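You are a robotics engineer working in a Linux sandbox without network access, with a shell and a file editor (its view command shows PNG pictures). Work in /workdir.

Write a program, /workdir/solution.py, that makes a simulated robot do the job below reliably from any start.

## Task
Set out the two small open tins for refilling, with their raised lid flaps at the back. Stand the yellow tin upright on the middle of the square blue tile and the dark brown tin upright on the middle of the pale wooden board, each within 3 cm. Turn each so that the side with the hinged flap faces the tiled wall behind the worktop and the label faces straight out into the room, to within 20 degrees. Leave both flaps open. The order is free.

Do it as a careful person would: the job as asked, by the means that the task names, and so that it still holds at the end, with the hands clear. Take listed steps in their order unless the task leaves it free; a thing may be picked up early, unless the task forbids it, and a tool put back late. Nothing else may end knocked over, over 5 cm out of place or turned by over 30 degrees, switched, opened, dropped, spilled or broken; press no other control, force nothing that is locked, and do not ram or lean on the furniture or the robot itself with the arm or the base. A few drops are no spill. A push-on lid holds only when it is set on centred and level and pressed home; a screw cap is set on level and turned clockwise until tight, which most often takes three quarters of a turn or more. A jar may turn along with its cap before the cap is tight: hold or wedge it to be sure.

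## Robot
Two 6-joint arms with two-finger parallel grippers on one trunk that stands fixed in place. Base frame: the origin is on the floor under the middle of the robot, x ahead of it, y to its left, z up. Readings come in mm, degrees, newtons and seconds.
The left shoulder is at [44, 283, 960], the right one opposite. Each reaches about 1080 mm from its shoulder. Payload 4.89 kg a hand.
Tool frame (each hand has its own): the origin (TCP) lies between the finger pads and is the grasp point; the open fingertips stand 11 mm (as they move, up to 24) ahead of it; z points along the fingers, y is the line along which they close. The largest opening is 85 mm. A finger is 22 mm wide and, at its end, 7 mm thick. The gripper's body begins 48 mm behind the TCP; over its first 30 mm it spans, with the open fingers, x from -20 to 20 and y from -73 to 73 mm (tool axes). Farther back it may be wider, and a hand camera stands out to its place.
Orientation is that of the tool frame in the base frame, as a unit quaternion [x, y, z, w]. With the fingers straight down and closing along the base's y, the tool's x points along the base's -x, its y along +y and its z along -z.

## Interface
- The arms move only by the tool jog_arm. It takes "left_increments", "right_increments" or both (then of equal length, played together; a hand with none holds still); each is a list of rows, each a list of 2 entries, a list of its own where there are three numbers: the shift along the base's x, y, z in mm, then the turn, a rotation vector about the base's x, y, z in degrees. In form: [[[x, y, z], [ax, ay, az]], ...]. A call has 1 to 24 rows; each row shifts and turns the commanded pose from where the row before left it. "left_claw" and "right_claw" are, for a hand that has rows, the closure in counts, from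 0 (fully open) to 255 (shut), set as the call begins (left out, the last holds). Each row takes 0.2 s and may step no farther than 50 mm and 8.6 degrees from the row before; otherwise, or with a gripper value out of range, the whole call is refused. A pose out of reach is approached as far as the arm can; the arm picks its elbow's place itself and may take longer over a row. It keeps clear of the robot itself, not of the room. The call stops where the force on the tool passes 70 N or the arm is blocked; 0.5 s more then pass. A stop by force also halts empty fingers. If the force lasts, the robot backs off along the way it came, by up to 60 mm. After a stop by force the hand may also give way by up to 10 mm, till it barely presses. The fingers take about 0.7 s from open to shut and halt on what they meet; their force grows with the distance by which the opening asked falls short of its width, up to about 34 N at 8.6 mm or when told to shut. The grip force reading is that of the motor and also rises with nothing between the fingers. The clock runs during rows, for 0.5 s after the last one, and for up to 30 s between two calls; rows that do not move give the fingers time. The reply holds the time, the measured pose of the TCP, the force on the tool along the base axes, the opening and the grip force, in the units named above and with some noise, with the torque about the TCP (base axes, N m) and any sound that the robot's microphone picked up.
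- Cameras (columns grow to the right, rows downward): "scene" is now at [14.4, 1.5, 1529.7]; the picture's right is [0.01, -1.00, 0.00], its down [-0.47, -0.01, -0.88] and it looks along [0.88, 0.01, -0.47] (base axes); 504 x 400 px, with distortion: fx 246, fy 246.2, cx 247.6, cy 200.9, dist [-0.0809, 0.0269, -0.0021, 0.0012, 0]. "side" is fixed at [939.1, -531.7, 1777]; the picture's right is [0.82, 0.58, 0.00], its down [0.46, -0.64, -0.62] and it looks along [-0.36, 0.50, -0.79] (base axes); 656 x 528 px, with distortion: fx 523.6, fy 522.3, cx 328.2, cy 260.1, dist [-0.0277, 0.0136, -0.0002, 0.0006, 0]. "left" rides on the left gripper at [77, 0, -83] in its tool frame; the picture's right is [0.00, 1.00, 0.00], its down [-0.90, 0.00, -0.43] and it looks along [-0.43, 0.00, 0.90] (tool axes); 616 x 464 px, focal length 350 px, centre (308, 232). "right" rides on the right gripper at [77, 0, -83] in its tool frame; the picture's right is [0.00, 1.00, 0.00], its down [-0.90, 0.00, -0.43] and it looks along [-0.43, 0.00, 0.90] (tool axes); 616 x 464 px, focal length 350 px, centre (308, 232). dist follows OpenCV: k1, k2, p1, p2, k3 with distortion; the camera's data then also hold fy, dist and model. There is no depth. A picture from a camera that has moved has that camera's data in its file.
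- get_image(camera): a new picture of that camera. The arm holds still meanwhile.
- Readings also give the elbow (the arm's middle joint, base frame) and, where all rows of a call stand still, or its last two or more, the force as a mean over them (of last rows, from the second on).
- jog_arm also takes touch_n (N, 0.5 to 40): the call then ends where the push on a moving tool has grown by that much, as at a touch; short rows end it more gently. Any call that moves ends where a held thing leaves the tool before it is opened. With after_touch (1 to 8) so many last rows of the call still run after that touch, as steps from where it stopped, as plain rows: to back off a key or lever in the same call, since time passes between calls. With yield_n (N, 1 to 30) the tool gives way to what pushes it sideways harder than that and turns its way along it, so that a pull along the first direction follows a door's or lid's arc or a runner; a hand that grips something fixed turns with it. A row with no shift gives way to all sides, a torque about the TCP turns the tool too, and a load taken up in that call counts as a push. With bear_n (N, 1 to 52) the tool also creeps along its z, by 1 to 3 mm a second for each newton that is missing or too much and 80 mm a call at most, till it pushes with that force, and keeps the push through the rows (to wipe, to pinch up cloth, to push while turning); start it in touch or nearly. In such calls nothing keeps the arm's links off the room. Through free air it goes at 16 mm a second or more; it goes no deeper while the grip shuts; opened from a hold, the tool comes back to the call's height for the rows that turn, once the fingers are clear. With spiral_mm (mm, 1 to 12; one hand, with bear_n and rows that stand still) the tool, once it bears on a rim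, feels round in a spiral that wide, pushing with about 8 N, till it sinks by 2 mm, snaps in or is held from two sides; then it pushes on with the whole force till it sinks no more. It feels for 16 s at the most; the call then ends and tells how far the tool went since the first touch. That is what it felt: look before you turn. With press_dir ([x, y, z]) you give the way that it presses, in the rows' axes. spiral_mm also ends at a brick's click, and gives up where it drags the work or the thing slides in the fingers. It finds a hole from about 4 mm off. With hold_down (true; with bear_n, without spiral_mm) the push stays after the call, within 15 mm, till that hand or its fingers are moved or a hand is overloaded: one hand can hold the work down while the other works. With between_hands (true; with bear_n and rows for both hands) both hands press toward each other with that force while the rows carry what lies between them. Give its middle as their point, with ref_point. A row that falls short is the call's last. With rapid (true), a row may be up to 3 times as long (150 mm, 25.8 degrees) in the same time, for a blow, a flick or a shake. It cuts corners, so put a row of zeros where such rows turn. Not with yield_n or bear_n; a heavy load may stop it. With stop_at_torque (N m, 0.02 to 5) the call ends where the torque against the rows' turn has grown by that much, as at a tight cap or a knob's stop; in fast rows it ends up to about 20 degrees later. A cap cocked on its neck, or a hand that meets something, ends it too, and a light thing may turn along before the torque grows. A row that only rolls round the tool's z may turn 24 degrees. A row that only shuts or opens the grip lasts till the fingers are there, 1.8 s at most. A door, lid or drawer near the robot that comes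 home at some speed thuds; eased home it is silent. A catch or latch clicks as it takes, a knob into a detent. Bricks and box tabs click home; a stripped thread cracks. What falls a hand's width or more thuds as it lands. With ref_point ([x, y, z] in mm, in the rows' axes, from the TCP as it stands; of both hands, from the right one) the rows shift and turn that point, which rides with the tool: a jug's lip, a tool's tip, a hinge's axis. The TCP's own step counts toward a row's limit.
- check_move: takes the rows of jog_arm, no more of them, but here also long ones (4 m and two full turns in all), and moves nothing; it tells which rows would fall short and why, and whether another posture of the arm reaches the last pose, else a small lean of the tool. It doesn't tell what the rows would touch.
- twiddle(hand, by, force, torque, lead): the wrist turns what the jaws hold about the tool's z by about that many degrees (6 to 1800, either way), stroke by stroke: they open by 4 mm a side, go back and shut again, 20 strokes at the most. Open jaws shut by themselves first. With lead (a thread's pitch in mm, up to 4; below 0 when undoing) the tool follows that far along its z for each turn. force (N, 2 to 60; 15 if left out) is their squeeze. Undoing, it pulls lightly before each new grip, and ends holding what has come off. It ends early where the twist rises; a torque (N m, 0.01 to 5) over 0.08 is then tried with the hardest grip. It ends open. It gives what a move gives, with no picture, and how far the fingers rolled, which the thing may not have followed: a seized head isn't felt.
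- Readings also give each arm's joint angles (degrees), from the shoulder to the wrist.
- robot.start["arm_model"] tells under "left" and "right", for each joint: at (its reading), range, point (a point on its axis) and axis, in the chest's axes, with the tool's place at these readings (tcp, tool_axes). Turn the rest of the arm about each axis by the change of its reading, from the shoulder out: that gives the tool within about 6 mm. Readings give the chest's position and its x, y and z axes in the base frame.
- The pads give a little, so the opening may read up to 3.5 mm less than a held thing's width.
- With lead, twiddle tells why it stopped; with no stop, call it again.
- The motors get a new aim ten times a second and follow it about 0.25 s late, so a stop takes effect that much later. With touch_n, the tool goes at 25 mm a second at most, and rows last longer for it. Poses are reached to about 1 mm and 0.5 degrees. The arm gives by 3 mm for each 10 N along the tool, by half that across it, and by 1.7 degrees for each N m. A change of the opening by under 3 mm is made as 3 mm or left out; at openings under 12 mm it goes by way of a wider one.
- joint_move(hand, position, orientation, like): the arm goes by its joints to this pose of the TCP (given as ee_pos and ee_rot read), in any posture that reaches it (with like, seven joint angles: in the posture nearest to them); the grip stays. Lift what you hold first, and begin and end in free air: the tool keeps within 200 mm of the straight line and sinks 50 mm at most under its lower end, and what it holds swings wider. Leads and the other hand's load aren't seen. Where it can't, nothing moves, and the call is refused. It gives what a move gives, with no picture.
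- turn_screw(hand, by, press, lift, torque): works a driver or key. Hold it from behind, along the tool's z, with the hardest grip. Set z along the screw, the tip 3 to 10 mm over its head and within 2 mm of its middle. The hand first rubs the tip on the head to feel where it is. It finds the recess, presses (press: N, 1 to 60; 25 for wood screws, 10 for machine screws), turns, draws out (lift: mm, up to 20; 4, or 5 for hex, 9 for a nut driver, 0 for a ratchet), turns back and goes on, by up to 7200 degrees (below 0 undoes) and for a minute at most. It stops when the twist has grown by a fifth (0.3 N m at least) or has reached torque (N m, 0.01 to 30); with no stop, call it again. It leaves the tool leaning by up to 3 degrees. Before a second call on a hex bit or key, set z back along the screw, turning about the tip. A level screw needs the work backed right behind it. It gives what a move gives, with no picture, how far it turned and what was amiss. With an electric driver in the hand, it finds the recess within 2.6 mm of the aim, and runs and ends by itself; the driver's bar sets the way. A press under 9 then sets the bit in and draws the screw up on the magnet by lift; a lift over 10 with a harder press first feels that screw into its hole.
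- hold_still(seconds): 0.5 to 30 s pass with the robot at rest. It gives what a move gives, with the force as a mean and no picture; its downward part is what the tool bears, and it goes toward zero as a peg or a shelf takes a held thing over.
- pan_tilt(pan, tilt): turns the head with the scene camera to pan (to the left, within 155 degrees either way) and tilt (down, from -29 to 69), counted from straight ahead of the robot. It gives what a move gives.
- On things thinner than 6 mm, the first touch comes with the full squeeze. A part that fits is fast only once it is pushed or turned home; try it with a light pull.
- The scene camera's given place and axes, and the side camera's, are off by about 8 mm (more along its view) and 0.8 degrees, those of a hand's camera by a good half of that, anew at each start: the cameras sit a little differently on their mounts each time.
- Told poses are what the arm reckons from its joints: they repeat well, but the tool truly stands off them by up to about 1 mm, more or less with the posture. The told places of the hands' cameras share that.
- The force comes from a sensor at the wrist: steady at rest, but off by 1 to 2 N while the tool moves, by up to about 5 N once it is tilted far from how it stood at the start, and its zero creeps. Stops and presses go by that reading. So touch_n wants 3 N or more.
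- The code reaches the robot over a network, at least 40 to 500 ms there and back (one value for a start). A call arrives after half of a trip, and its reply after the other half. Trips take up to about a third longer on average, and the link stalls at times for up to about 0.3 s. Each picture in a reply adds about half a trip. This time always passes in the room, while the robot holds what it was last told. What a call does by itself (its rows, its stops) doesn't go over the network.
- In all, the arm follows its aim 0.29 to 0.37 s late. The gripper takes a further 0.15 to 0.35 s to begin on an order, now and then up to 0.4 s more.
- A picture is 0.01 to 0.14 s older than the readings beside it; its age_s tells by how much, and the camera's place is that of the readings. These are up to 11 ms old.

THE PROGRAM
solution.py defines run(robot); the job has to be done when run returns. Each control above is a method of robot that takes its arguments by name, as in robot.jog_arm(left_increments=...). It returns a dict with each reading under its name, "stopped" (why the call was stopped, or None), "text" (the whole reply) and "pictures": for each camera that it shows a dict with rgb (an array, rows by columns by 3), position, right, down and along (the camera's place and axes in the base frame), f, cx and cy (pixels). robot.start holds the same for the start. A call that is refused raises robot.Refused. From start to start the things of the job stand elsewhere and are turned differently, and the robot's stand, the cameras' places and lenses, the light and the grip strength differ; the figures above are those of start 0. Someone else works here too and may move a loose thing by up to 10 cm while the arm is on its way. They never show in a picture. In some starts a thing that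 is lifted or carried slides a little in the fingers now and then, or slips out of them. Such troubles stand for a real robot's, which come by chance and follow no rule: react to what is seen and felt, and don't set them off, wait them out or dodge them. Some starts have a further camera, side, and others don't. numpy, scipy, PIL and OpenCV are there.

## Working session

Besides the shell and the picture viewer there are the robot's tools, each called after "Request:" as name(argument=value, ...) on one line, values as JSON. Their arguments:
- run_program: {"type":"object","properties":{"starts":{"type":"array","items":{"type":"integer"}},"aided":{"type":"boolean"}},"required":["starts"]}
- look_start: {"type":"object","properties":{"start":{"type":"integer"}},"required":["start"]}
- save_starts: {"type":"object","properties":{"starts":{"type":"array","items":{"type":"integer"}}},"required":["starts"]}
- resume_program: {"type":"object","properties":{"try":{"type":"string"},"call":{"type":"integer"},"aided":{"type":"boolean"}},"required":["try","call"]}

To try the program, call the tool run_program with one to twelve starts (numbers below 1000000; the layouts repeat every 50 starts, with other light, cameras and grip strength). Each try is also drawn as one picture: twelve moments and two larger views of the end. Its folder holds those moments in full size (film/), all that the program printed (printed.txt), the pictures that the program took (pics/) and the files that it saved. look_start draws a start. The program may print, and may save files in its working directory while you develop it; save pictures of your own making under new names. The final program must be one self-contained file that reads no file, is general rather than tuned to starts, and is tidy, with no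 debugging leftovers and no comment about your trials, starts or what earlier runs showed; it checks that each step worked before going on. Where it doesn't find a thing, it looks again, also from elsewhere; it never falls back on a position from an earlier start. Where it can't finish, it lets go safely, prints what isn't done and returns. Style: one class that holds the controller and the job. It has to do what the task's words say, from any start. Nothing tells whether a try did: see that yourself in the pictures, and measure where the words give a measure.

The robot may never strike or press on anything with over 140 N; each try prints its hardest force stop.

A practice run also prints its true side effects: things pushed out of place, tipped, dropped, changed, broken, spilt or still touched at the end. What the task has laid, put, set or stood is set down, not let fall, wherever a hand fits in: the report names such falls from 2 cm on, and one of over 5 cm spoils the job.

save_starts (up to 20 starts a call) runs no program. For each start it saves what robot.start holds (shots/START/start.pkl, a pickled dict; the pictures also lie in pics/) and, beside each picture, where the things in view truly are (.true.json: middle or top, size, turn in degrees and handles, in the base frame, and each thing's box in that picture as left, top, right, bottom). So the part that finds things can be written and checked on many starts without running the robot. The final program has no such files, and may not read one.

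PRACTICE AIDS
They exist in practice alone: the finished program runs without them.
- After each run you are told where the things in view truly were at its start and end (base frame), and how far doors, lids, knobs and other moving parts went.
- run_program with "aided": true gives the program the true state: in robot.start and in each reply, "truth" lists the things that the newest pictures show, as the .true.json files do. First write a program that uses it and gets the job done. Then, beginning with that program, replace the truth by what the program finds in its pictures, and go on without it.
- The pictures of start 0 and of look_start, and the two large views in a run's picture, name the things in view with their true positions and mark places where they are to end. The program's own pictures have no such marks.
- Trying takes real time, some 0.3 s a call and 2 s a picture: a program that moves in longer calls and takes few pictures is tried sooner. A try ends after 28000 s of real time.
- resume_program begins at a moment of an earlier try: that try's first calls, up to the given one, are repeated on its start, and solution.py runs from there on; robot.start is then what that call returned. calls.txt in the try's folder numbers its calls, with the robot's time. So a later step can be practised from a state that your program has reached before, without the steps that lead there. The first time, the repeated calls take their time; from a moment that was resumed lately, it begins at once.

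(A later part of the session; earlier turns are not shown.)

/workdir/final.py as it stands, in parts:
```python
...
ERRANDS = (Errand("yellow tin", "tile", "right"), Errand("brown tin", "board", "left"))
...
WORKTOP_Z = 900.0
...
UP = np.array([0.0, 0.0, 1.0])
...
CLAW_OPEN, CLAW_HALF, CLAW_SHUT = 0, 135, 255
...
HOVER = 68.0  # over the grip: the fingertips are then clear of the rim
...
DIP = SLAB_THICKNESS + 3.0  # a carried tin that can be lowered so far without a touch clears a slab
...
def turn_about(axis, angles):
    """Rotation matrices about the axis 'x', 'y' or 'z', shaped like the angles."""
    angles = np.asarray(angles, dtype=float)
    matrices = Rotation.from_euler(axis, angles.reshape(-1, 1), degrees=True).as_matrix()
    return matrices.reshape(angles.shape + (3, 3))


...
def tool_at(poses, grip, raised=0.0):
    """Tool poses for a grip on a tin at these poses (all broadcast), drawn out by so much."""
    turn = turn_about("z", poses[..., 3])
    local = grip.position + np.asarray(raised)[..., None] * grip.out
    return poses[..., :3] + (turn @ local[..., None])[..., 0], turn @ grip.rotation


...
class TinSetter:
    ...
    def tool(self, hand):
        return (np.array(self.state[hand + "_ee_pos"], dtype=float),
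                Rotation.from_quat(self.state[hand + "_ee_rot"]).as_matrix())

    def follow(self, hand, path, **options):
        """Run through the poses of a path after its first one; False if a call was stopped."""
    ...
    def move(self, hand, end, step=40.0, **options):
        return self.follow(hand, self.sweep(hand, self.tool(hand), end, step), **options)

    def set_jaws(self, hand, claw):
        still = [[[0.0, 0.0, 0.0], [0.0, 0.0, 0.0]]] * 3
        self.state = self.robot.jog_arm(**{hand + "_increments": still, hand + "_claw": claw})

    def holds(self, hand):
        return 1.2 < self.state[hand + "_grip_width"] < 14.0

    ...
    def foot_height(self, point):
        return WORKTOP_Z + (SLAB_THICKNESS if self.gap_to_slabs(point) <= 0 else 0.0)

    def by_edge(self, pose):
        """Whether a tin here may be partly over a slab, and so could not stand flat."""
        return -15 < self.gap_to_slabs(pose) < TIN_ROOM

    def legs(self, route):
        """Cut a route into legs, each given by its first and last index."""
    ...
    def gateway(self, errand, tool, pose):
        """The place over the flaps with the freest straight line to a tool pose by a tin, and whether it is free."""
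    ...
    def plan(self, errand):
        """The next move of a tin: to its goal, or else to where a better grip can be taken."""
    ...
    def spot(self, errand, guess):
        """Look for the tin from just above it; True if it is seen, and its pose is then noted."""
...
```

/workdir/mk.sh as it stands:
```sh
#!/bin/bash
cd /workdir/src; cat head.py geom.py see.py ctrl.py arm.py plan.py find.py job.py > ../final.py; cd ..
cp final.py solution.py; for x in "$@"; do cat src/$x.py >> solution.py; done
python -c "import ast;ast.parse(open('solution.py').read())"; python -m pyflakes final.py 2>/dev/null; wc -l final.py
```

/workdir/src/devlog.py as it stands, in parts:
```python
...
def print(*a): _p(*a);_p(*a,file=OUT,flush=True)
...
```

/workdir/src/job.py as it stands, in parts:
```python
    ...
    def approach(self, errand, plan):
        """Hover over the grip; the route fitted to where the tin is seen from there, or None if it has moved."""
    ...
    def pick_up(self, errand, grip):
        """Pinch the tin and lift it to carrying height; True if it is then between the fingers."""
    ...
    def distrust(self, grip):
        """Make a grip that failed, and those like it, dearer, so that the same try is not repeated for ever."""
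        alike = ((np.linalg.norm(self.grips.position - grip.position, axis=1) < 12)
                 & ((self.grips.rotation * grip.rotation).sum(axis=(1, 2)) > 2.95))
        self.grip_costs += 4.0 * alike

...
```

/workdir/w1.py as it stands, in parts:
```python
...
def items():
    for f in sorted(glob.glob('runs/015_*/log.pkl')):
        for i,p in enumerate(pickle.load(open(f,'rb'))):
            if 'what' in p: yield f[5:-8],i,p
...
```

```bash
cd /workdir && cat src/find.py src/job.py src/devlog.py src/dev_mishap.py
```

```text
    # ------------------------------------------------------------ finding things

    def look(self, hand, scale=1.0, at_lookout=False):
        """A view from a hand's camera, without the fingers. At a lookout the camera is calibrated first."""
        picture = self.robot.get_image(camera=hand)["pictures"][hand]
        tool, opening = self.tool(hand), self.state[hand + "_grip_width"]
        if at_lookout:
            self.casts[hand] = colour_cast(picture)
            self.mounts[hand] = mount_error(picture, self.casts[hand], tool, opening)
        view = make_view(picture, self.casts[hand], scale)
        return hide(view._replace(position=view.position + tool[1] @ self.mounts[hand]), finger_hulls(tool, opening))

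    def go_near(self, hand, pose, bearing):
        """Aim the hand's camera at a pose from close by, well above flaps and appliances."""
        turn = turn_about("z", bearing)
        position = np.r_[pose[:2], WORKTOP_Z + 360] - 130 * turn[:, 0]
        position[:2] = np.clip(position[:2], [500, -650], [self.front + FREE_STRIP, 650])
        return self.move(hand, (position, turn @ turn_about("y", 160.0)))

    def search_grid(self, view, step, z, headings):
        return pose_grid(self.front + np.arange(20, 480, step), view.position[1] + np.arange(-450, 450, step),
                         z, headings)

    def find_front_edge(self, view):
        """The wall runs along the worktop's front edge, which also bounds the search for things."""
        shape = edge_shape(20)
        grid = pose_grid(np.arange(480.0, 850.0, 4.0), 0.7 * view.position[1], WORKTOP_Z, np.arange(-15, 16, 1.5))
        fit = locate([view], shape, [shape], grid)
        if fit.score > 0.5:
            self.front, self.wall_heading = fit.pose[0], fit.pose[3]
        return self.front is not None

    def find_tin(self, name, views, grid):
        return locate(views, tin_shape(name, 38), [tin_shape(name, 22, lean) for lean in LEANS], grid)

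    def find_base(self, errand, views, tin):
        hulls = [place(pose, TIN_OUTLINE) for pose in [tin] + self.other_tins(errand)]
        period = 180.0 if np.ptp(SLAB_HALF[errand.base]) else 90.0
        grid = self.search_grid(views[0], 12.0, WORKTOP_Z, np.arange(0, period, 7.5))
        return locate([hide(view, hulls) for view in views], slab_shape(errand.base, 30),
                      [slab_shape(errand.base, 12)], grid, period)

    def survey(self, errand):
        """Find a tin and its base, looking from ever new places until two views agree."""
        hand = errand.hand
        for shift in LOOKOUT_SHIFTS:
            self.go_to_lookout(hand, shift)
            views = [self.look(hand, at_lookout=True)]
            if not self.find_front_edge(views[0]):
                continue
            grid = self.search_grid(views[0], 14.0, WORKTOP_Z + SLAB_THICKNESS / 2, np.arange(-180, 180, 12.0))
            tin = self.find_tin(errand.tin, views, grid)
            for bearing in (0, 35, -35):
                self.go_near(hand, tin.pose, bearing)
                views.append(self.look(hand))
                tin = self.find_tin(errand.tin, views[-2:], grid)
                if not is_sure(tin) or tin.weakest < 0.35:
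                    continue
                base = self.find_base(errand, [views[0], views[-1]], tin.pose)
                if is_sure(base):
                    self.things[errand.base] = base.pose
                    tin.pose[2] = self.foot_height(tin.pose)
                    tin = self.find_tin(errand.tin, views[-2:], tin.pose[None])
                    self.things[errand.tin], self.leans[errand.tin] = tin.pose, tin.lean
                    return True
        return False

    def spot(self, errand, guess):
        """Look for the tin from just above it; True if it is seen, and its pose is then noted."""
        near = np.arange(-112.0, 113.0, 7.0)
        grid = guess + pose_grid(near, near, 0.0, np.arange(-24, 25, 6.0))
        rough, fine = (tin_shape(errand.tin, spacing, self.leans[errand.tin]) for spacing in (22, 12))
        fit = locate([self.look(errand.hand, scale=0.5)], rough, [fine], grid)
        seen = fit.score > (0.35 if differ(fit.pose, guess) else 0.2)
        self.things[errand.tin] = fit.pose if seen else guess
        return seen

    # ------------------------------------------------------------ handling a tin

    def approach(self, errand, plan):
        """Hover over the grip; the route fitted to where the tin is seen from there, or None if it has moved."""
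        hand, start = errand.hand, self.things[errand.tin]
        hover = tool_at(start, plan.grip, HOVER)
        if not (self.move(hand, self.gateway(errand, hover, start)[0], **{hand + "_claw": CLAW_HALF})
                and self.move(hand, hover, 25) and self.spot(errand, start)):
            return None
        offset = self.things[errand.tin] - start
        if np.linalg.norm(offset[:2]) > 22 or abs(offset[3]) > 12:
            return None
        return plan.route + np.linspace(offset, 0.0, len(plan.route))

    def pick_up(self, errand, grip):
        """Pinch the tin and lift it to carrying height; True if it is then between the fingers."""
        hand, start = errand.hand, self.things[errand.tin]
        pinch = tool_at(start, grip)
        self.move(hand, tool_at(start, grip, HOVER), 15)
        self.move(hand, pinch, 10, touch_n=5)
        if np.linalg.norm(self.tool(hand)[0] - pinch[0]) > 8:
            return False
        self.set_jaws(hand, CLAW_SHUT)
        return (self.holds(hand) and self.move(hand, (pinch[0] + (CARRY_Z - start[2]) * UP, pinch[1]), 12)
                and self.holds(hand))

    def carry(self, hand, grip, route):
        """Take the held tin along a route; True if it arrives.

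        A tin that has slid low in the fingers would shove a slab away unfelt, so it is dipped before
        each leg. If it touches down, it is left for a new grip where it can stand flat, else held higher.
        """
        higher = np.zeros(4)
        for first, last in self.legs(route):
            position, rotation = tool_at(route[first] + higher, grip)
            if not self.move(hand, (position - DIP * UP, rotation), 5, touch_n=4):
                if first == 0 or not self.by_edge(route[first]):
                    return False
                higher[2] += self.tool(hand)[0][2] + DIP + 5 - position[2]
            leg = route[[first, *range(first, last + 1)]] + higher
            if not (self.holds(hand) and self.follow(hand, tool_at(leg, grip), touch_n=8)):
                return False
        return self.holds(hand)

    def let_go(self, hand):
        """Lower what the hand holds until it stands, and part the fingers."""
        if self.holds(hand):
            position, rotation = self.tool(hand)
            self.move(hand, (position - (CARRY_Z - WORKTOP_Z + 8) * UP, rotation), 5, touch_n=4)
        self.set_jaws(hand, CLAW_HALF)

    def withdraw(self, errand, grip):
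        """Draw the empty hand out of the tin, see where that stands, and rise past its flap."""
        hand = errand.hand
        position, rotation = self.tool(hand)
        turn = rotation @ grip.rotation.T
        foot = position - turn @ grip.position
        guess = np.r_[foot[:2], self.foot_height(foot), np.degrees(np.arctan2(turn[1, 0], turn[0, 0]))]
        rise = guess[2] + HOVER - foot[2]
        if rise > 5:
            self.move(hand, (position + rise * turn @ grip.out, rotation), 15)
        self.spot(errand, guess)
        self.move(hand, self.gateway(errand, self.tool(hand), self.things[errand.tin])[0], 25)

    def shift_tin(self, errand, plan):
        """One try at a planned move; True if it went through. Either way the hand ends empty and high."""
        hand = errand.hand
        route = self.approach(errand, plan)
        if route is None:
            print(f"The hand did not meet the {errand.tin} where it was seen; looking again.")
            self.move(hand, self.gateway(errand, self.tool(hand), self.things[errand.tin])[0], 25)
            return False
        carried = self.pick_up(errand, plan.grip) and self.carry(hand, plan.grip, route)
        if not carried:
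            print(f"The {errand.tin} did not arrive in the fingers; looking again.")
        self.let_go(hand)
        self.withdraw(errand, plan.grip)
        return carried

    def distrust(self, grip):
        """Make a grip that failed, and those like it, dearer, so that the same try is not repeated for ever."""
        alike = ((np.linalg.norm(self.grips.position - grip.position, axis=1) < 12)
                 & ((self.grips.rotation * grip.rotation).sum(axis=(1, 2)) > 2.95))
        self.grip_costs += 4.0 * alike

    def raise_flap(self, errand):
        """Push a flap that has sagged forward back to its stop with the shut fingertips; False if out of reach."""
        hand, pose = errand.hand, self.things[errand.tin]
        sagged, raised = (HINGE + FLAP_LENGTH * turn_about("y", lean)[:, 2]
                          for lean in (self.leans[errand.tin], FLAP_LEAN))
        before, behind = sagged - [42, 0, 18], raised - [17, 0, 18]
        tips = place(pose, np.array([before + 90 * UP, before, behind, behind - [15, 0, 0], behind + [-15, 0, 70]]))
        for tilt in (0, 15, 30, 45):
            rotation = turn_about("y", 180.0 - tilt)
            stroke = tips - FINGERTIP * rotation[:, 2]
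            if self.reach(hand, (stroke, rotation))[0].min() >= REACH_MARGIN:
                self.move(hand, (stroke[0], rotation), **{hand + "_claw": CLAW_SHUT})
                for position, step in zip(stroke[1:], (20, 5, 10, 20)):
                    self.move(hand, (position, rotation), step)
                return True
        return False

    # ------------------------------------------------------------ the job

    def misplacement(self, errand):
        """What is wrong with how a tin stands, or None."""
        offset = self.things[errand.tin] - self.goal(errand)
        distance, turn = np.linalg.norm(offset[:2]), abs(wrap(offset[3]))
        if distance > NEAR_ENOUGH or turn > SQUARE_ENOUGH:
            return f"it stands {distance:.0f} mm from the middle and is turned by {turn:.0f} degrees"
        return None

    def improve(self, errand):
        """Look at a tin and make one try at what is wrong; False if there is nothing to do, or no way."""
        if not self.survey(errand):
            self.faults[errand] = "it or its place was not found"
            return False
        misplaced, sagged = self.misplacement(errand), self.leans[errand.tin] < 0
        self.faults[errand] = misplaced or ("its flap has sagged" if sagged else None)
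        if not self.faults[errand] or self.tries[errand] == MOST_TRIES:
            return False
        self.tries[errand] += 1
        if sagged and self.raise_flap(errand):
            return True
        plan = misplaced and self.plan(errand)
        if plan and not self.shift_tin(errand, plan):
            self.distrust(plan.grip)
        return bool(plan)

    def do_job(self):
        """Work on the tins in turn until both have been looked at, one after the other, with nothing left to do."""
        errand, other = ERRANDS
        self.go_to_lookout(errand.hand)
        self.survey(other)
        self.go_to_lookout(other.hand)
        idle = 0
        while idle < len(ERRANDS):
            if self.improve(errand):
                idle = 0
            else:
                self.go_to_lookout(errand.hand)
                errand, other, idle = other, errand, idle + 1

    def run(self):
        try:
            self.do_job()
        except self.robot.Refused as refusal:
            print(f"A call was refused: {refusal}")
            for errand in ERRANDS:
                self.let_go(errand.hand)
                position, rotation = self.tool(errand.hand)
                self.move(errand.hand, (np.r_[position[:2], max(position[2], TRAVEL_Z)], rotation), 20)
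        for errand, fault in self.faults.items():
            print(f"Not done: the {errand.tin} on the {errand.base}; {fault}." if fault
                  else f"Done: the {errand.tin} stands on the {errand.base}.")


def run(robot):
    TinSetter(robot).run()


# ---- development logging
import pickle,builtins,time
LOG=[];OUT=open('dev.txt','w');_p=builtins.print
def print(*a): _p(*a);_p(*a,file=OUT,flush=True)
def dev(*a): _p(*a,file=OUT,flush=True)
np.set_printoptions(precision=2,suppress=True,linewidth=200)
def _wrap(cls,name,after):
    f=getattr(cls,name)
    def g(self,*a,**k):
        r=f(self,*a,**k);after(self,r,*a,**k);return r
    setattr(cls,name,g)
_locate=locate
def locate(views,rough,shapes,grid,period=360.):
    f=_locate(views,rough,shapes,grid,period)
    dev('      fit',list(LOOKS)[int(rough.looks[0])],len(views),len(grid),f.pose.round(),f.lean,'s %.2f m %.2f w %.2f'%f[2:]);return f
class Spy:
    def __init__(s,r): s._r=r;s.state=r.start
    def __getattr__(s,n):
        a=getattr(s._r,n)
        if n in('jog_arm','hold_still'):
            def g(**k):
                r=a(**k);s.state=r;h='left' if 'left_increments' in k else 'right' if 'right_increments' in k else s.h;s.h=h
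                dev('   ',n,h,len(k.get(h+'_increments',[])),{x:y for x,y in k.items() if 'incr' not in x},'t',r['clock'],r[h+'_ee_pos'],'F',r.get(h+'_mean force',r[h+'_wrist_force']),'w',r[h+'_grip_width'],'STOP '+str(r['stopped']) if r['stopped'] else '',*[v for x,v in r.items() if 'sound' in x or 'hear' in x]);return r
            return g
        if n=='get_image':
            def g(camera):
                r=a(camera=camera);p=dict(r['pictures'][camera]);p.update(cam=camera,truth=r.get('truth'),read={k:v for k,v in s.state.items() if k not in('pictures','truth','arm_model')});LOG.append(p)
                dev('    pic',len(LOG)-1,*[(x['name'][:4],x['centre'],x['yaw'],x['tilt']) for x in r.get('truth') or [] if x['name']=='kitchen caddy']);return r
            return g
        return a
_wrap(TinSetter,'misplacement',lambda s,r,e:dev('CHECK',e.tin,r,s.things.get(e.tin),s.things.get(e.base),s.leans.get(e.tin)))
_wrap(TinSetter,'plan',lambda s,r,e:dev('PLAN',e.tin,r and (round(r.cost),r.grip.position.round(),r.grip.rotation[:,2],r.route[-1].round())))
for _n in('pick_up','raise_flap','carry'): _wrap(TinSetter,_n,lambda s,r,*a,n=_n:dev(n.upper(),r))
_mount=mount_error
def mount_error(*a):
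    r=_mount(*a);dev('      mount',r);return r
_run=run
def run(robot):
    try: _run(Spy(robot))
    finally: pickle.dump(LOG,open('log.pkl','wb'))


# ---- forced mishaps: the fingers part for a moment right after a dip, at a chosen distance from the slab
_carry=TinSetter.carry;_follow=TinSetter.follow;_S={'n':0,'grip':None,'done':set()}
def carry(self,hand,grip,route):
    _S['grip']=grip;r=_carry(self,hand,grip,route);_S['grip']=None;return r
def follow(self,hand,path,**o):
    g=_S['grip']
    if g is not None and o.get('touch_n')==8 and hand not in _S['done']:
        foot=path[0][1]-path[1][1]@g.rotation.T@g.position;gap=self.gap_to_slabs(foot)
        k=int(abs(self.robot.start['left_ee_pos'][0])*10+(hand=='left')*2)%4
        if gap<(80,62,45,25)[k]:
            _S['done'].add(hand)
            _follow(self,hand,(path[0][:2],path[1][:2]))
            self.set_jaws(hand,228);self.set_jaws(hand,CLAW_SHUT)
            self.look(hand);dev('MISHAP',hand,'gap %.0f'%gap,[(x['centre'],x['tilt']) for x in LOG[-1]['truth'] or [] if x['name']=='kitchen caddy'])
    return _follow(self,hand,path,**o)
TinSetter.carry=carry;TinSetter.follow=follow
```

```bash
cd /workdir && ls runs | tail -20; grep -n -A28 MISHAP runs/017_start4/dev.txt | cut -c1-230 | tail -45
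```

```text
014_start6
014_start9
015_start1
015_start13
015_start16
015_start18
015_start25
015_start27
015_start29
015_start6
016_start2
016_start4
016_start5
016_start8
017_start11
017_start14
017_start2
017_start4
017_start5
017_start8
81-      fit worktop front 1 1953 [ 688. -195.  900.    0.] None s 0.97 m 0.58 w 0.97
82-      fit yellow tin 1 64350 [ 866. -213.  906.    2.] 15.0 s 0.92 m 0.36 w 0.92
83-    jog_arm right 6 {} t 87.9 [736.1, -212.6, 1260.0] F [0.0, -0.6, 1.4] w 85.2 
84-    pic 11 ('kitc', [752.0, 219.0, 955.0], 81.0, 0) ('kitc', [858.0, -212.0, 967.0], -89.0, 0)
85-      fit yellow tin 2 64350 [ 866. -213.  906.    2.] 15.0 s 0.89 m 0.41 w 0.86
86-      fit tile 2 35100 [ 859. -211.  900.   60.] None s 0.79 m 0.52 w 0.74
87-      fit yellow tin 2 1 [ 862. -213.  912.    1.] 15.0 s 0.91 m 0.91 w 0.90
88-CHECK yellow tin None [ 862.1  -213.38  912.      1.28] [ 858.6  -210.99  900.     60.  ] 15.0
89-    jog_arm right 6 {'right_claw': 0} t 91.1 [580.6, -301.0, 1379.9] F [0.7, -0.6, 0.7] w 85.2 
90-    jog_arm left 1 {'left_claw': 0} t 92.0 [579.9, 200.4, 1380.2] F [0.3, -0.4, 0.3] w 85.2 
91-    pic 12 ('kitc', [752.0, 219.0, 955.0], 81.0, 0) ('kitc', [858.0, -212.0, 967.0], -89.0, 0)
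92-      mount [-4.5   8.37  1.07]
93-      fit worktop front 1 1953 [682. 137. 900.   0.] None s 0.88 m 0.41 w 0.88
94-      fit brown tin 1 64350 [ 745.  218.  906. -190.] 15.0 s 0.59 m 0.18 w 0.59
95-    jog_arm left 4 {} t 94.3 [614.4, 218.2, 1260.8] F [0.1, -0.1, 0.4] w 85.2 
--
122:MISHAP left gap 58 [([768.0, 169.0, 963.0], 10), ([858.0, -212.0, 967.0], 0)]
123-    jog_arm left 3 {'touch_n': 8} t 128.4 [805.8, 140.5, 1016.4] F [-0.6, 0.0, 3.4] w 2.7 STOP stopped in row 3 (left hand): the force on the tool changed by as much as was asked; the commanded pose now lies on the row's line,
124-CARRY False
125-The brown tin did not arrive in the fingers; looking again.
126-    jog_arm left 9 {'touch_n': 4} t 129.4 [806.3, 140.4, 1016.1] F [0.5, 1.0, 1.3] w 2.7 STOP stopped in row 2 (left hand): the force on the tool changed by as much as was asked; the commanded pose now lies on the row's line, 
127-    jog_arm left 3 {'left_claw': 135} t 131.3 [806.3, 140.4, 1016.1] F [0.23, -0.24, 0.5] w 39.9 
128-    jog_arm left 2 {} t 132.4 [806.1, 140.2, 1046.1] F [0.1, -0.2, -0.4] w 39.9 
129-    pic 16 ('kitc', [757.0, 167.0, 963.0], 38.0, 10) ('kitc', [858.0, -212.0, 967.0], -89.0, 0)
130-      fit brown tin 1 9801 [758. 175. 900. 131.] 15.0 s 0.46 m 0.13 w 0.46
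131-    jog_arm left 5 {} t 134.3 [806.2, 140.1, 1164.6] F [-0.3, -0.7, -0.1] w 39.9 
132-    jog_arm left 8 {'left_claw': 0} t 136.6 [579.5, 200.5, 1380.4] F [0.3, -0.1, 0.3] w 85.2 
133-    pic 17 ('kitc', [755.0, 168.0, 963.0], 39.0, 12) ('kitc', [858.0, -212.0, 967.0], -89.0, 0)
134-      mount [-4.34  7.63  1.99]
135-      fit worktop front 1 1953 [682. 137. 900.   0.] None s 0.91 m 0.44 w 0.91
136-      fit brown tin 1 64350 [ 745.  169.  906. -138.] 15.0 s 0.39 m 0.00 w 0.39
137-    jog_arm left 4 {} t 138.8 [615.2, 168.4, 1260.2] F [0.4, -0.2, 0.2] w 85.2 
138-    pic 18 ('kitc', [755.0, 168.0, 963.0], 39.0, 12) ('kitc', [858.0, -212.0, 967.0], -89.0, 0)
139-      fit brown tin 2 64350 [746. 177. 906. -50.] -32.0 s 0.41 m 0.03 w 0.41
140-    jog_arm left 7 {} t 142.0 [640.2, 102.2, 1259.6] F [-0.3, -0.5, 0.1] w 85.2 
141-    pic 19 ('kitc', [755.0, 168.0, 963.0], 39.0, 12) ('kitc', [858.0, -212.0, 967.0], -89.0, 0)
142-      fit brown tin 2 64350 [1057.  512.  906. -135.] 15.0 s 0.53 m 0.06 w 0.40
143-    jog_arm left 19 {} t 147.1 [865.2, 529.0, 1259.7] F [0.6, -0.3, 0.7] w 85.2 
144-    pic 20 ('kitc', [755.0, 168.0, 963.0], 39.0, 12) ('kitc', [858.0, -212.0, 967.0], -89.0, 0)
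145-      fit brown tin 2 64350 [750. 173. 906. 133.] 15.0 s 0.41 m 0.01 w 0.24
146-    jog_arm left 10 {'left_claw': 0} t 150.9 [539.9, 389.9, 1378.6] F [0.3, -0.2, 0.0] w 85.2 
147-    pic 21 ('kitc', [755.0, 168.0, 963.0], 39.0, 12) ('kitc', [858.0, -212.0, 967.0], -89.0, 0)
148-      mount [-4.45  7.98  1.64]
149-      fit worktop front 1 1953 [682. 282. 900.   0.] None s 0.97 m 0.51 w 0.97
150-      fit brown tin 1 64350 [758. 150. 906.  40.] -20.0 s 0.42 m 0.01 w 0.44
```

```bash
cd /workdir && for s in 2 14; do echo == $s; grep -B3 -A12 'MISHAP left' runs/017_start$s/dev.txt | cut -c1-230; done
```

```text
== 2
    jog_arm left 3 {'left_claw': 228} t 119.9 [641.5, 123.2, 1014.6] F [-0.12, 0.02, -0.93] w 10.0 
    jog_arm left 3 {'left_claw': 255} t 121.8 [641.4, 123.3, 1014.6] F [-0.31, 0.4, -0.17] w 2.8 
    pic 12 ('kitc', [681.0, 143.0, 963.0], -73.0, 9) ('kitc', [887.0, -370.0, 967.0], -90.0, 0)
MISHAP left gap 32 [([681.0, 143.0, 963.0], 9), ([887.0, -370.0, 967.0], 0)]
    jog_arm left 2 {'touch_n': 8} t 123.9 [640.6, 104.9, 1016.8] F [-1.1, 2.7, 3.2] w 2.8 
    jog_arm left 4 {'touch_n': 4} t 124.9 [640.4, 105.2, 1016.8] F [0.2, 1.1, 0.6] w 2.8 STOP stopped in row 2 (left hand): the force on the tool changed by as much as was asked; the commanded pose now lies on the row's line, as f
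    jog_arm left 2 {'touch_n': 8} t 127.2 [640.7, 83.5, 1037.2] F [-0.5, 0.3, -2.7] w 2.8 
    jog_arm left 4 {'touch_n': 4} t 128.7 [640.4, 85.4, 1021.3] F [-0.8, 0.0, -2.1] w 2.8 
    jog_arm left 7 {'touch_n': 8} t 134.9 [682.7, 5.7, 1036.7] F [-0.7, -0.3, -2.2] w 2.8 
    jog_arm left 3 {'touch_n': 4} t 136.4 [682.6, 5.9, 1025.2] F [-0.7, -0.5, -2.4] w 2.8 STOP stopped in row 3 (left hand): the force on the tool changed by as much as was asked; the commanded pose now lies on the row's line, as 
CARRY False
The brown tin did not arrive in the fingers; looking again.
    jog_arm left 9 {'touch_n': 4} t 137.4 [682.5, 5.8, 1025.0] F [-0.3, -0.7, -1.7] w 2.8 STOP stopped in row 2 (left hand): the force on the tool changed by as much as was asked; the commanded pose now lies on the row's line, as 
    jog_arm left 3 {'left_claw': 135} t 139.3 [682.5, 5.8, 1025.1] F [-0.35, -0.46, -0.16] w 40.0 
    jog_arm left 3 {} t 140.7 [682.4, 5.7, 1058.0] F [0.0, 0.3, -0.5] w 40.0 
    pic 13 ('kitc', [726.0, 6.0, 967.0], -89.0, 0) ('kitc', [887.0, -370.0, 967.0], -90.0, 0)
== 14
    jog_arm left 3 {'left_claw': 228} t 169.4 [813.5, 153.1, 1017.7] F [-1.04, 1.12, 0.38] w 10.1 
    jog_arm left 3 {'left_claw': 255} t 171.3 [813.0, 153.2, 1018.2] F [-1.9, 1.39, 2.77] w 4.3 
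    pic 17 ('kitc', [777.0, 112.0, 963.0], -126.0, 6) ('kitc', [915.0, -250.0, 967.0], -90.0, 0)
MISHAP left gap 45 [([777.0, 112.0, 963.0], 6), ([915.0, -250.0, 967.0], 0)]
    jog_arm left 2 {'touch_n': 8} t 174.2 [811.0, 138.5, 1021.2] F [-1.1, 0.5, 3.4] w 4.1 STOP stopped in row 2 (left hand): the force on the tool changed by as much as was asked; the commanded pose now lies on the row's line, as 
CARRY False
The brown tin did not arrive in the fingers; looking again.
    jog_arm left 9 {'touch_n': 4} t 175.4 [810.8, 139.0, 1021.4] F [0.0, 1.4, 3.4] w 3.6 STOP stopped in row 2 (left hand): the force on the tool changed by as much as was asked; the commanded pose now lies on the row's line, as f
    jog_arm left 3 {'left_claw': 135} t 177.5 [811.7, 138.8, 1020.9] F [-0.69, 1.21, 1.65] w 40.1 
    jog_arm left 2 {} t 178.8 [811.6, 138.7, 1048.8] F [0.1, 1.2, 0.5] w 40.1 
    pic 18 ('kitc', [779.0, 100.0, 963.0], -120.0, 8) ('kitc', [915.0, -250.0, 967.0], -90.0, 0)
      fit brown tin 1 9801 [781. 101. 900. -26.] 15.0 s 0.47 m 0.07 w 0.47
    jog_arm left 5 {} t 181.3 [811.6, 139.0, 1164.1] F [-0.6, 1.0, 0.6] w 40.1 
    jog_arm left 9 {'left_claw': 0} t 184.0 [580.5, 199.9, 1379.8] F [0.8, 1.0, 1.0] w 85.2 
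    pic 19 ('kitc', [779.0, 100.0, 963.0], -120.0, 8) ('kitc', [915.0, -250.0, 967.0], -90.0, 0)
      mount [-6.02 -0.9   4.65]
```

```bash
cd /workdir && cp -r src src_v4 && python - <<'EOF'
import re
s=open('src/job.py').read()
old=s[s.index('    def carry(self'):s.index('    def distrust(self')]
new='''    def held_pose(self, hand, grip):
        """The pose of the tin in a hand, if it has not slid in the fingers."""
        position, rotation = self.tool(hand)
        turn = rotation @ grip.rotation.T
        return np.r_[position - turn @ grip.position, np.degrees(np.arctan2(turn[1, 0], turn[0, 0]))]

    def carry(self, hand, grip, route):
        """Take the held tin along a route; True if it arrives.

        A tin that has slid low in the fingers would shove a slab away unfelt, so it is dipped before
        each leg. If it touches down, it is left for a new grip where it can stand flat, else held higher.
        """
        higher = np.zeros(4)
        for first, last in self.legs(route):
            position, rotation = tool_at(route[first] + higher, grip)
            if not self.move(hand, (position - DIP * UP, rotation), 5, touch_n=4):
                if first == 0 or not self.by_edge(self.held_pose(hand, grip)):
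                    return False
                higher[2] += self.tool(hand)[0][2] + DIP + 5 - position[2]
            leg = tool_at(route[[first, *range(first, last + 1)]] + higher, grip)
            clear = self.holds(hand) and self.follow(hand, leg, touch_n=8)
            if not self.holds(hand) or not (clear or self.by_edge(self.held_pose(hand, grip))):
                return False
        return True

    def let_go(self, hand, grip):
        """Lower what the hand holds until it stands, and part the fingers."""
        if self.holds(hand):
            position, rotation = self.tool(hand)
            height = self.held_pose(hand, grip)[2] - WORKTOP_Z
            self.move(hand, (position - (height + 8) * UP, rotation), 5, touch_n=4)
        self.set_jaws(hand, CLAW_HALF)

    def withdraw(self, errand, grip):
        """Draw the empty hand out of the tin, see where that stands, and rise past its flap."""
        hand = errand.hand
        position, rotation = self.tool(hand)
        held = self.held_pose(hand, grip)
        guess = np.r_[held[:2], self.foot_height(held), held[3]]
        rise = guess[2] + HOVER - held[2]
        if rise > 5:
            self.move(hand, (position + rise * turn_about("z", held[3]) @ grip.out, rotation), 15)
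        self.spot(errand, guess)
        self.move(hand, self.gateway(errand, self.tool(hand), self.things[errand.tin])[0], 25)

    def shift_tin(self, errand, plan):
        """One try at a planned move; True if it went through. Either way the hand ends empty and high."""
        hand = errand.hand
        route = self.approach(errand, plan)
        if route is None:
            print(f"The hand did not meet the {errand.tin} where it was seen; looking again.")
            self.move(hand, self.gateway(errand, self.tool(hand), self.things[errand.tin])[0], 25)
            return False
        try:
            carried = self.pick_up(errand, plan.grip) and self.carry(hand, plan.grip, route)
        finally:
            self.let_go(hand, plan.grip)
            self.withdraw(errand, plan.grip)
        if not carried:
            print(f"The {errand.tin} did not arrive in the fingers; looking again.")
        return carried

'''
s=s.replace(old,new)
old=s[s.index("            for errand in ERRANDS:\n                self.let_go"):s.index("        for errand, fault in self.faults.items():")]
s=s.replace(old,'')
open('src/job.py','w').write(s)
EOF
./mk.sh devlog dev_mishap; tail -16 src/job.py
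```

```text
872 final.py
            else:
                self.go_to_lookout(errand.hand)
                errand, other, idle = other, errand, idle + 1

    def run(self):
        try:
            self.do_job()
        except self.robot.Refused as refusal:
            print(f"A call was refused: {refusal}")
        for errand, fault in self.faults.items():
            print(f"Not done: the {errand.tin} on the {errand.base}; {fault}." if fault
                  else f"Done: the {errand.tin} stands on the {errand.base}.")


def run(robot):
    TinSetter(robot).run()
```

Request:
run_program(starts=[4,2,14,7,10,12], aided=true)

```text
start 4: the program ran to its end; ended at 219 s after 129 calls; force stops 0; side effects: none; picture: runs/018_start4/film.png
truly, at the start (base frame, mm): kitchen caddy middle [752.0, 219.0, 955.0], turned 81.0 degrees; floured board middle [860.0, 20.0, 906.0], turned -180.0 degrees; kitchen caddy middle [927.0, -395.0, 955.0], turned -100.0 degrees; tile trivet middle [858.0, -207.0, 906.0], turned -119.0 degrees; kitchen caddy lid middle [693.0, 228.0, 1056.0], turned to 105.0 degrees (shut 0.0, open 105.0); gas cooker oven lamp button middle [659.0, -555.0, 822.0], slid to -0.0 (shut 0.0, open 4.0)
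truly, at the end (base frame, mm): kitchen caddy middle [855.0, 20.0, 967.0], turned -90.0 degrees; floured board middle [860.0, 19.0, 906.0], turned -180.0 degrees; kitchen caddy middle [862.0, -212.0, 967.0], turned -90.0 degrees; tile trivet middle [858.0, -207.0, 906.0], turned -119.0 degrees
truly, parts that move: kitchen caddy lid turns from 0 (shut) to 105 (open) degrees: 105 at the start, 105 to 105 on the way, 105 at the end; gas cooker oven lamp button slides from 0 (shut) to 4 (open) mm: -0 at the start, -0 to -0 on the way, -0 at the end; capsule coffee machine brew lever turns from -24 (shut) to 24 (open) degrees: -24 at the start, -24 to -24 on the way, -24 at the end; capsule coffee machine power button slides from 0 (shut) to 4 (open) mm: -0 at the start, -0 to -0 on the way, -0 at the end; kitchen caddy lid turns from 0 (shut) to 105 (open) degrees: 105 at the start, 105 to 105 on the way, 105 at the end; kitchen caddy lid turns from 0 (shut) to 105 (open) degrees: 105 at the start, 105 to 105 on the way, 105 at the end; gas cooker large ring knob turns from 0 (shut) to 160 (open) degrees: 0 at the start, 0 to 0 on the way, 0 at the end; gas cooker second ring knob turns from 0 (shut) to 160 (open) degrees: 0 at the start, 0 to 0 on the way, 0 at the end
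Done: the yellow tin stands on the tile.
Done: the brown tin stands on the board.

start 2: the program ran to its end; ended at 213 s after 117 calls; force stops 0; side effects: none; picture: runs/018_start2/film.png
truly, at the start (base frame, mm): kitchen caddy middle [665.0, 400.0, 955.0], turned -43.0 degrees; floured board middle [788.0, 10.0, 906.0], turned -179.0 degrees; kitchen caddy middle [696.0, -380.0, 955.0], turned -172.0 degrees; tile trivet middle [886.0, -376.0, 906.0], turned 72.0 degrees; kitchen caddy lid middle [704.0, -439.0, 1056.0], turned to 105.0 degrees (shut 0.0, open 105.0); kitchen caddy lid middle [705.0, 443.0, 1056.0], turned to 105.0 degrees (shut 0.0, open 105.0); capsule coffee machine brew lever middle [863.0, 311.0, 1123.0], turned to -24.0 degrees (shut -24.0, open 24.0); gas cooker oven lamp button middle [559.0, -555.0, 822.0], slid to -0.0 (shut 0.0, open 4.0); capsule coffee machine lid middle [941.0, 345.0, 1187.0], turned to -0.0 degrees (shut 0.0, open 80.0); gas cooker large ring knob middle [552.0, -640.0, 834.0], turned to 0.0 degrees (shut 0.0, open 160.0)
truly, at the end (base frame, mm): kitchen caddy middle [790.0, 9.0, 967.0], turned -90.0 degrees; floured board middle [788.0, 10.0, 906.0], turned -179.0 degrees; kitchen caddy middle [887.0, -385.0, 967.0], turned -90.0 degrees; tile trivet middle [898.0, -374.0, 906.0], turned 76.0 degrees; capsule coffee machine brew lever middle [863.0, 311.0, 1123.0], turned to -24.0 degrees (shut -24.0, open 24.0); capsule coffee machine lid middle [941.0, 345.0, 1187.0], turned to -0.0 degrees (shut 0.0, open 80.0); kitchen caddy lid middle [843.0, 9.0, 1069.0], turned to 97.5 degrees (shut 0.0, open 105.0)
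truly, parts that move: kitchen caddy lid turns from 0 (shut) to 105 (open) degrees: 105 at the start, 105 to 105 on the way, 105 at the end; kitchen caddy lid turns from 0 (shut) to 105 (open) degrees: 105 at the start, 105 to 105 on the way, 105 at the end; capsule coffee machine brew lever turns from -24 (shut) to 24 (open) degrees: -24 at the start, -24 to -24 on the way, -24 at the end; gas cooker oven lamp button slides from 0 (shut) to 4 (open) mm: -0 at the start, -0 to -0 on the way, -0 at the end; capsule coffee machine lid turns from 0 (shut) to 80 (open) degrees: -0 at the start, -0 to -0 on the way, -0 at the end; gas cooker large ring knob turns from 0 (shut) to 160 (open) degrees: 0 at the start, 0 to 0 on the way, 0 at the end; capsule coffee machine power button slides from 0 (shut) to 4 (open) mm: -0 at the start, -0 to -0 on the way, -0 at the end; microwave time dial turns from 0 (shut) to 330 (open) degrees: 0 at the start, 0 to 0 on the way, 0 at the end
The brown tin did not arrive in the fingers; looking again.
Done: the yellow tin stands on the tile.
Done: the brown tin stands on the board.

start 14: the program ran to its end; ended at 249 s after 124 calls; force stops 0; side effects: none; picture: runs/018_start14/film.png
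truly, at the start (base frame, mm): kitchen caddy middle [777.0, 239.0, 955.0], turned -153.0 degrees; floured board middle [860.0, -30.0, 906.0], turned 180.0 degrees; kitchen caddy middle [797.0, -455.0, 955.0], turned -119.0 degrees; tile trivet middle [924.0, -251.0, 906.0], turned -100.0 degrees; kitchen caddy lid middle [804.0, 186.0, 1056.0], turned to 105.0 degrees (shut 0.0, open 105.0); kitchen caddy lid middle [848.0, -484.0, 1056.0], turned to 105.0 degrees (shut 0.0, open 105.0); capsule coffee machine brew lever middle [963.0, 261.0, 1123.0], turned to -24.0 degrees (shut -24.0, open 24.0)
truly, at the end (base frame, mm): kitchen caddy middle [861.0, -29.0, 967.0], turned -90.0 degrees; floured board middle [860.0, -31.0, 906.0], turned -180.0 degrees; kitchen caddy middle [917.0, -259.0, 967.0], turned -90.0 degrees; tile trivet middle [924.0, -251.0, 906.0], turned -100.0 degrees
truly, parts that move: kitchen caddy lid turns from 0 (shut) to 105 (open) degrees: 105 at the start, 105 to 105 on the way, 105 at the end; kitchen caddy lid turns from 0 (shut) to 105 (open) degrees: 105 at the start, 105 to 105 on the way, 105 at the end; capsule coffee machine brew lever turns from -24 (shut) to 24 (open) degrees: -24 at the start, -24 to -24 on the way, -24 at the end; kitchen caddy lid turns from 0 (shut) to 105 (open) degrees: 105 at the start, 96.7 to 105 on the way, 96.7 at the end; capsule coffee machine power button slides from 0 (shut) to 4 (open) mm: -0 at the start, -0 to -0 on the way, -0 at the end; capsule coffee machine lid turns from 0 (shut) to 80 (open) degrees: -0 at the start, -0 to -0 on the way, -0 at the end; microwave time dial turns from 0 (shut) to 330 (open) degrees: 0 at the start, 0 to 0 on the way, 0 at the end; gas cooker large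 ring knob turns from 0 (shut) to 160 (open) degrees: -0 at the start, -0 to -0 on the way, -0 at the end
The hand did not meet the brown tin where it was seen; looking again.
The brown tin did not arrive in the fingers; looking again.
Done: the yellow tin stands on the tile.
Done: the brown tin stands on the board.

start 7: the program ran to its end; ended at 255 s after 121 calls; force stops 0; side effects: none; picture: runs/018_start7/film.png
truly, at the start (base frame, mm): kitchen caddy middle [755.0, 323.0, 955.0], turned -14.0 degrees; floured board middle [860.0, 20.0, 906.0], turned 180.0 degrees; kitchen caddy middle [954.0, -323.0, 955.0], turned 5.0 degrees; tile trivet middle [928.0, -169.0, 906.0], turned 179.0 degrees; kitchen caddy lid middle [770.0, 380.0, 1056.0], turned to 105.0 degrees (shut 0.0, open 105.0)
truly, at the end (base frame, mm): kitchen caddy middle [857.0, 33.0, 967.0], turned -89.0 degrees; floured board middle [861.0, 27.0, 906.0], turned -179.0 degrees; kitchen caddy middle [927.0, -166.0, 967.0], turned -90.0 degrees; tile trivet middle [931.0, -155.0, 906.0], turned 174.0 degrees
truly, parts that move: kitchen caddy lid turns from 0 (shut) to 105 (open) degrees: 105 at the start, 105 to 105 on the way, 105 at the end; capsule coffee machine brew lever turns from -24 (shut) to 24 (open) degrees: -24 at the start, -24 to -24 on the way, -24 at the end; capsule coffee machine power button slides from 0 (shut) to 4 (open) mm: -0 at the start, -0 to -0 on the way, -0 at the end; capsule coffee machine lid turns from 0 (shut) to 80 (open) degrees: -0 at the start, -0 to -0 on the way, -0 at the end; microwave time dial turns from 0 (shut) to 330 (open) degrees: 0 at the start, 0 to 0 on the way, 0 at the end; kitchen caddy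 lid turns from 0 (shut) to 105 (open) degrees: 105 at the start, 105 to 105 on the way, 105 at the end; gas stop cock lever turns from 90 (shut) to 0 (open) degrees: 0 at the start, 0 to 0 on the way, 0 at the end; kitchen caddy lid turns from 0 (shut) to 105 (open) degrees: 105 at the start, 105 to 105 on the way, 105 at the end
Done: the yellow tin stands on the tile.
Done: the brown tin stands on the board.

start 10: the program ran to its end; ended at 213 s after 115 calls; force stops 0; side effects: none; picture: runs/018_start10/film.png
truly, at the start (base frame, mm): kitchen caddy middle [750.0, 322.0, 955.0], turned 145.0 degrees; floured board middle [860.0, 20.0, 906.0], turned 180.0 degrees; kitchen caddy middle [899.0, -453.0, 955.0], turned 112.0 degrees; tile trivet middle [920.0, -276.0, 906.0], turned 96.0 degrees; kitchen caddy lid middle [716.0, 273.0, 1056.0], turned to 105.0 degrees (shut 0.0, open 105.0); kitchen caddy lid middle [844.0, -476.0, 1056.0], turned to 105.0 degrees (shut 0.0, open 105.0)
truly, at the end (base frame, mm): kitchen caddy middle [851.0, 9.0, 967.0], turned -90.0 degrees; floured board middle [863.0, 13.0, 906.0], turned -178.0 degrees; kitchen caddy middle [922.0, -274.0, 967.0], turned -92.0 degrees; tile trivet middle [920.0, -276.0, 906.0], turned 96.0 degrees
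truly, parts that move: kitchen caddy lid turns from 0 (shut) to 105 (open) degrees: 105 at the start, 105 to 105 on the way, 105 at the end; kitchen caddy lid turns from 0 (shut) to 105 (open) degrees: 105 at the start, 105 to 105 on the way, 105 at the end; kitchen caddy lid turns from 0 (shut) to 105 (open) degrees: 105 at the start, 100.2 to 105 on the way, 101 at the end; capsule coffee machine brew lever turns from -24 (shut) to 24 (open) degrees: -24 at the start, -24 to -24 on the way, -24 at the end; capsule coffee machine power button slides from 0 (shut) to 4 (open) mm: -0 at the start, -0 to -0 on the way, -0 at the end; microwave time dial turns from 0 (shut) to 330 (open) degrees: 0 at the start, 0 to 0 on the way, 0 at the end; capsule coffee machine lid turns from 0 (shut) to 80 (open) degrees: -0 at the start, -0 to -0 on the way, -0 at the end; kitchen caddy lid turns from 0 (shut) to 105 (open) degrees: 105 at the start, 105 to 105 on the way, 105 at the end
Done: the yellow tin stands on the tile.
Done: the brown tin stands on the board.

start 12: the program ran to its end; ended at 235 s after 130 calls; force stops 0; side effects: none; picture: runs/018_start12/film.png
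truly, at the start (base frame, mm): kitchen caddy middle [727.0, 311.0, 955.0], turned -132.0 degrees; floured board middle [810.0, -30.0, 906.0], turned 180.0 degrees; kitchen caddy middle [864.0, -418.0, 955.0], turned 95.0 degrees; tile trivet middle [732.0, -238.0, 906.0], turned 101.0 degrees; kitchen caddy lid middle [771.0, 271.0, 1056.0], turned to 105.0 degrees (shut 0.0, open 105.0); capsule coffee machine brew lever middle [913.0, 261.0, 1123.0], turned to -24.0 degrees (shut -24.0, open 24.0); capsule coffee machine power button middle [921.0, 327.0, 1128.0], slid to -0.0 (shut 0.0, open 4.0); kitchen caddy lid middle [805.0, -424.0, 1056.0], turned to 105.0 degrees (shut 0.0, open 105.0); capsule coffee machine lid middle [991.0, 295.0, 1187.0], turned to -0.0 degrees (shut 0.0, open 80.0); microwave time dial middle [881.0, 476.0, 1048.0], turned to 0.0 degrees (shut 0.0, open 330.0)
truly, at the end (base frame, mm): kitchen caddy middle [811.0, -33.0, 967.0], turned -89.0 degrees; floured board middle [810.0, -31.0, 906.0], turned -180.0 degrees; kitchen caddy middle [727.0, -229.0, 967.0], turned -90.0 degrees; tile trivet middle [732.0, -238.0, 906.0], turned 101.0 degrees; kitchen caddy lid middle [786.0, -229.0, 1068.0], turned to 105.0 degrees (shut 0.0, open 105.0); capsule coffee machine brew lever middle [913.0, 261.0, 1123.0], turned to -24.0 degrees (shut -24.0, open 24.0); capsule coffee machine power button middle [921.0, 327.0, 1128.0], slid to -0.0 (shut 0.0, open 4.0)
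truly, parts that move: kitchen caddy lid turns from 0 (shut) to 105 (open) degrees: 105 at the start, 105 to 105 on the way, 105 at the end; capsule coffee machine brew lever turns from -24 (shut) to 24 (open) degrees: -24 at the start, -24 to -24 on the way, -24 at the end; capsule coffee machine power button slides from 0 (shut) to 4 (open) mm: -0 at the start, -0 to -0 on the way, -0 at the end; kitchen caddy lid turns from 0 (shut) to 105 (open) degrees: 105 at the start, 105 to 105 on the way, 105 at the end; capsule coffee machine lid turns from 0 (shut) to 80 (open) degrees: -0 at the start, -0 to -0 on the way, -0 at the end; microwave time dial turns from 0 (shut) to 330 (open) degrees: 0 at the start, 0 to 0 on the way, 0 at the end; gas cooker oven lamp button slides from 0 (shut) to 4 (open) mm: -0 at the start, -0 to -0 on the way, -0 at the end; gas stop cock lever turns from 90 (shut) to 0 (open) degrees: 0 at the start, 0 to 0 on the way, 0 at the end
The brown tin did not arrive in the fingers; looking again.
Done: the yellow tin stands on the tile.
Done: the brown tin stands on the board.
```

```bash
cd /workdir && ./mk.sh devlog
```

```text
872 final.py
```

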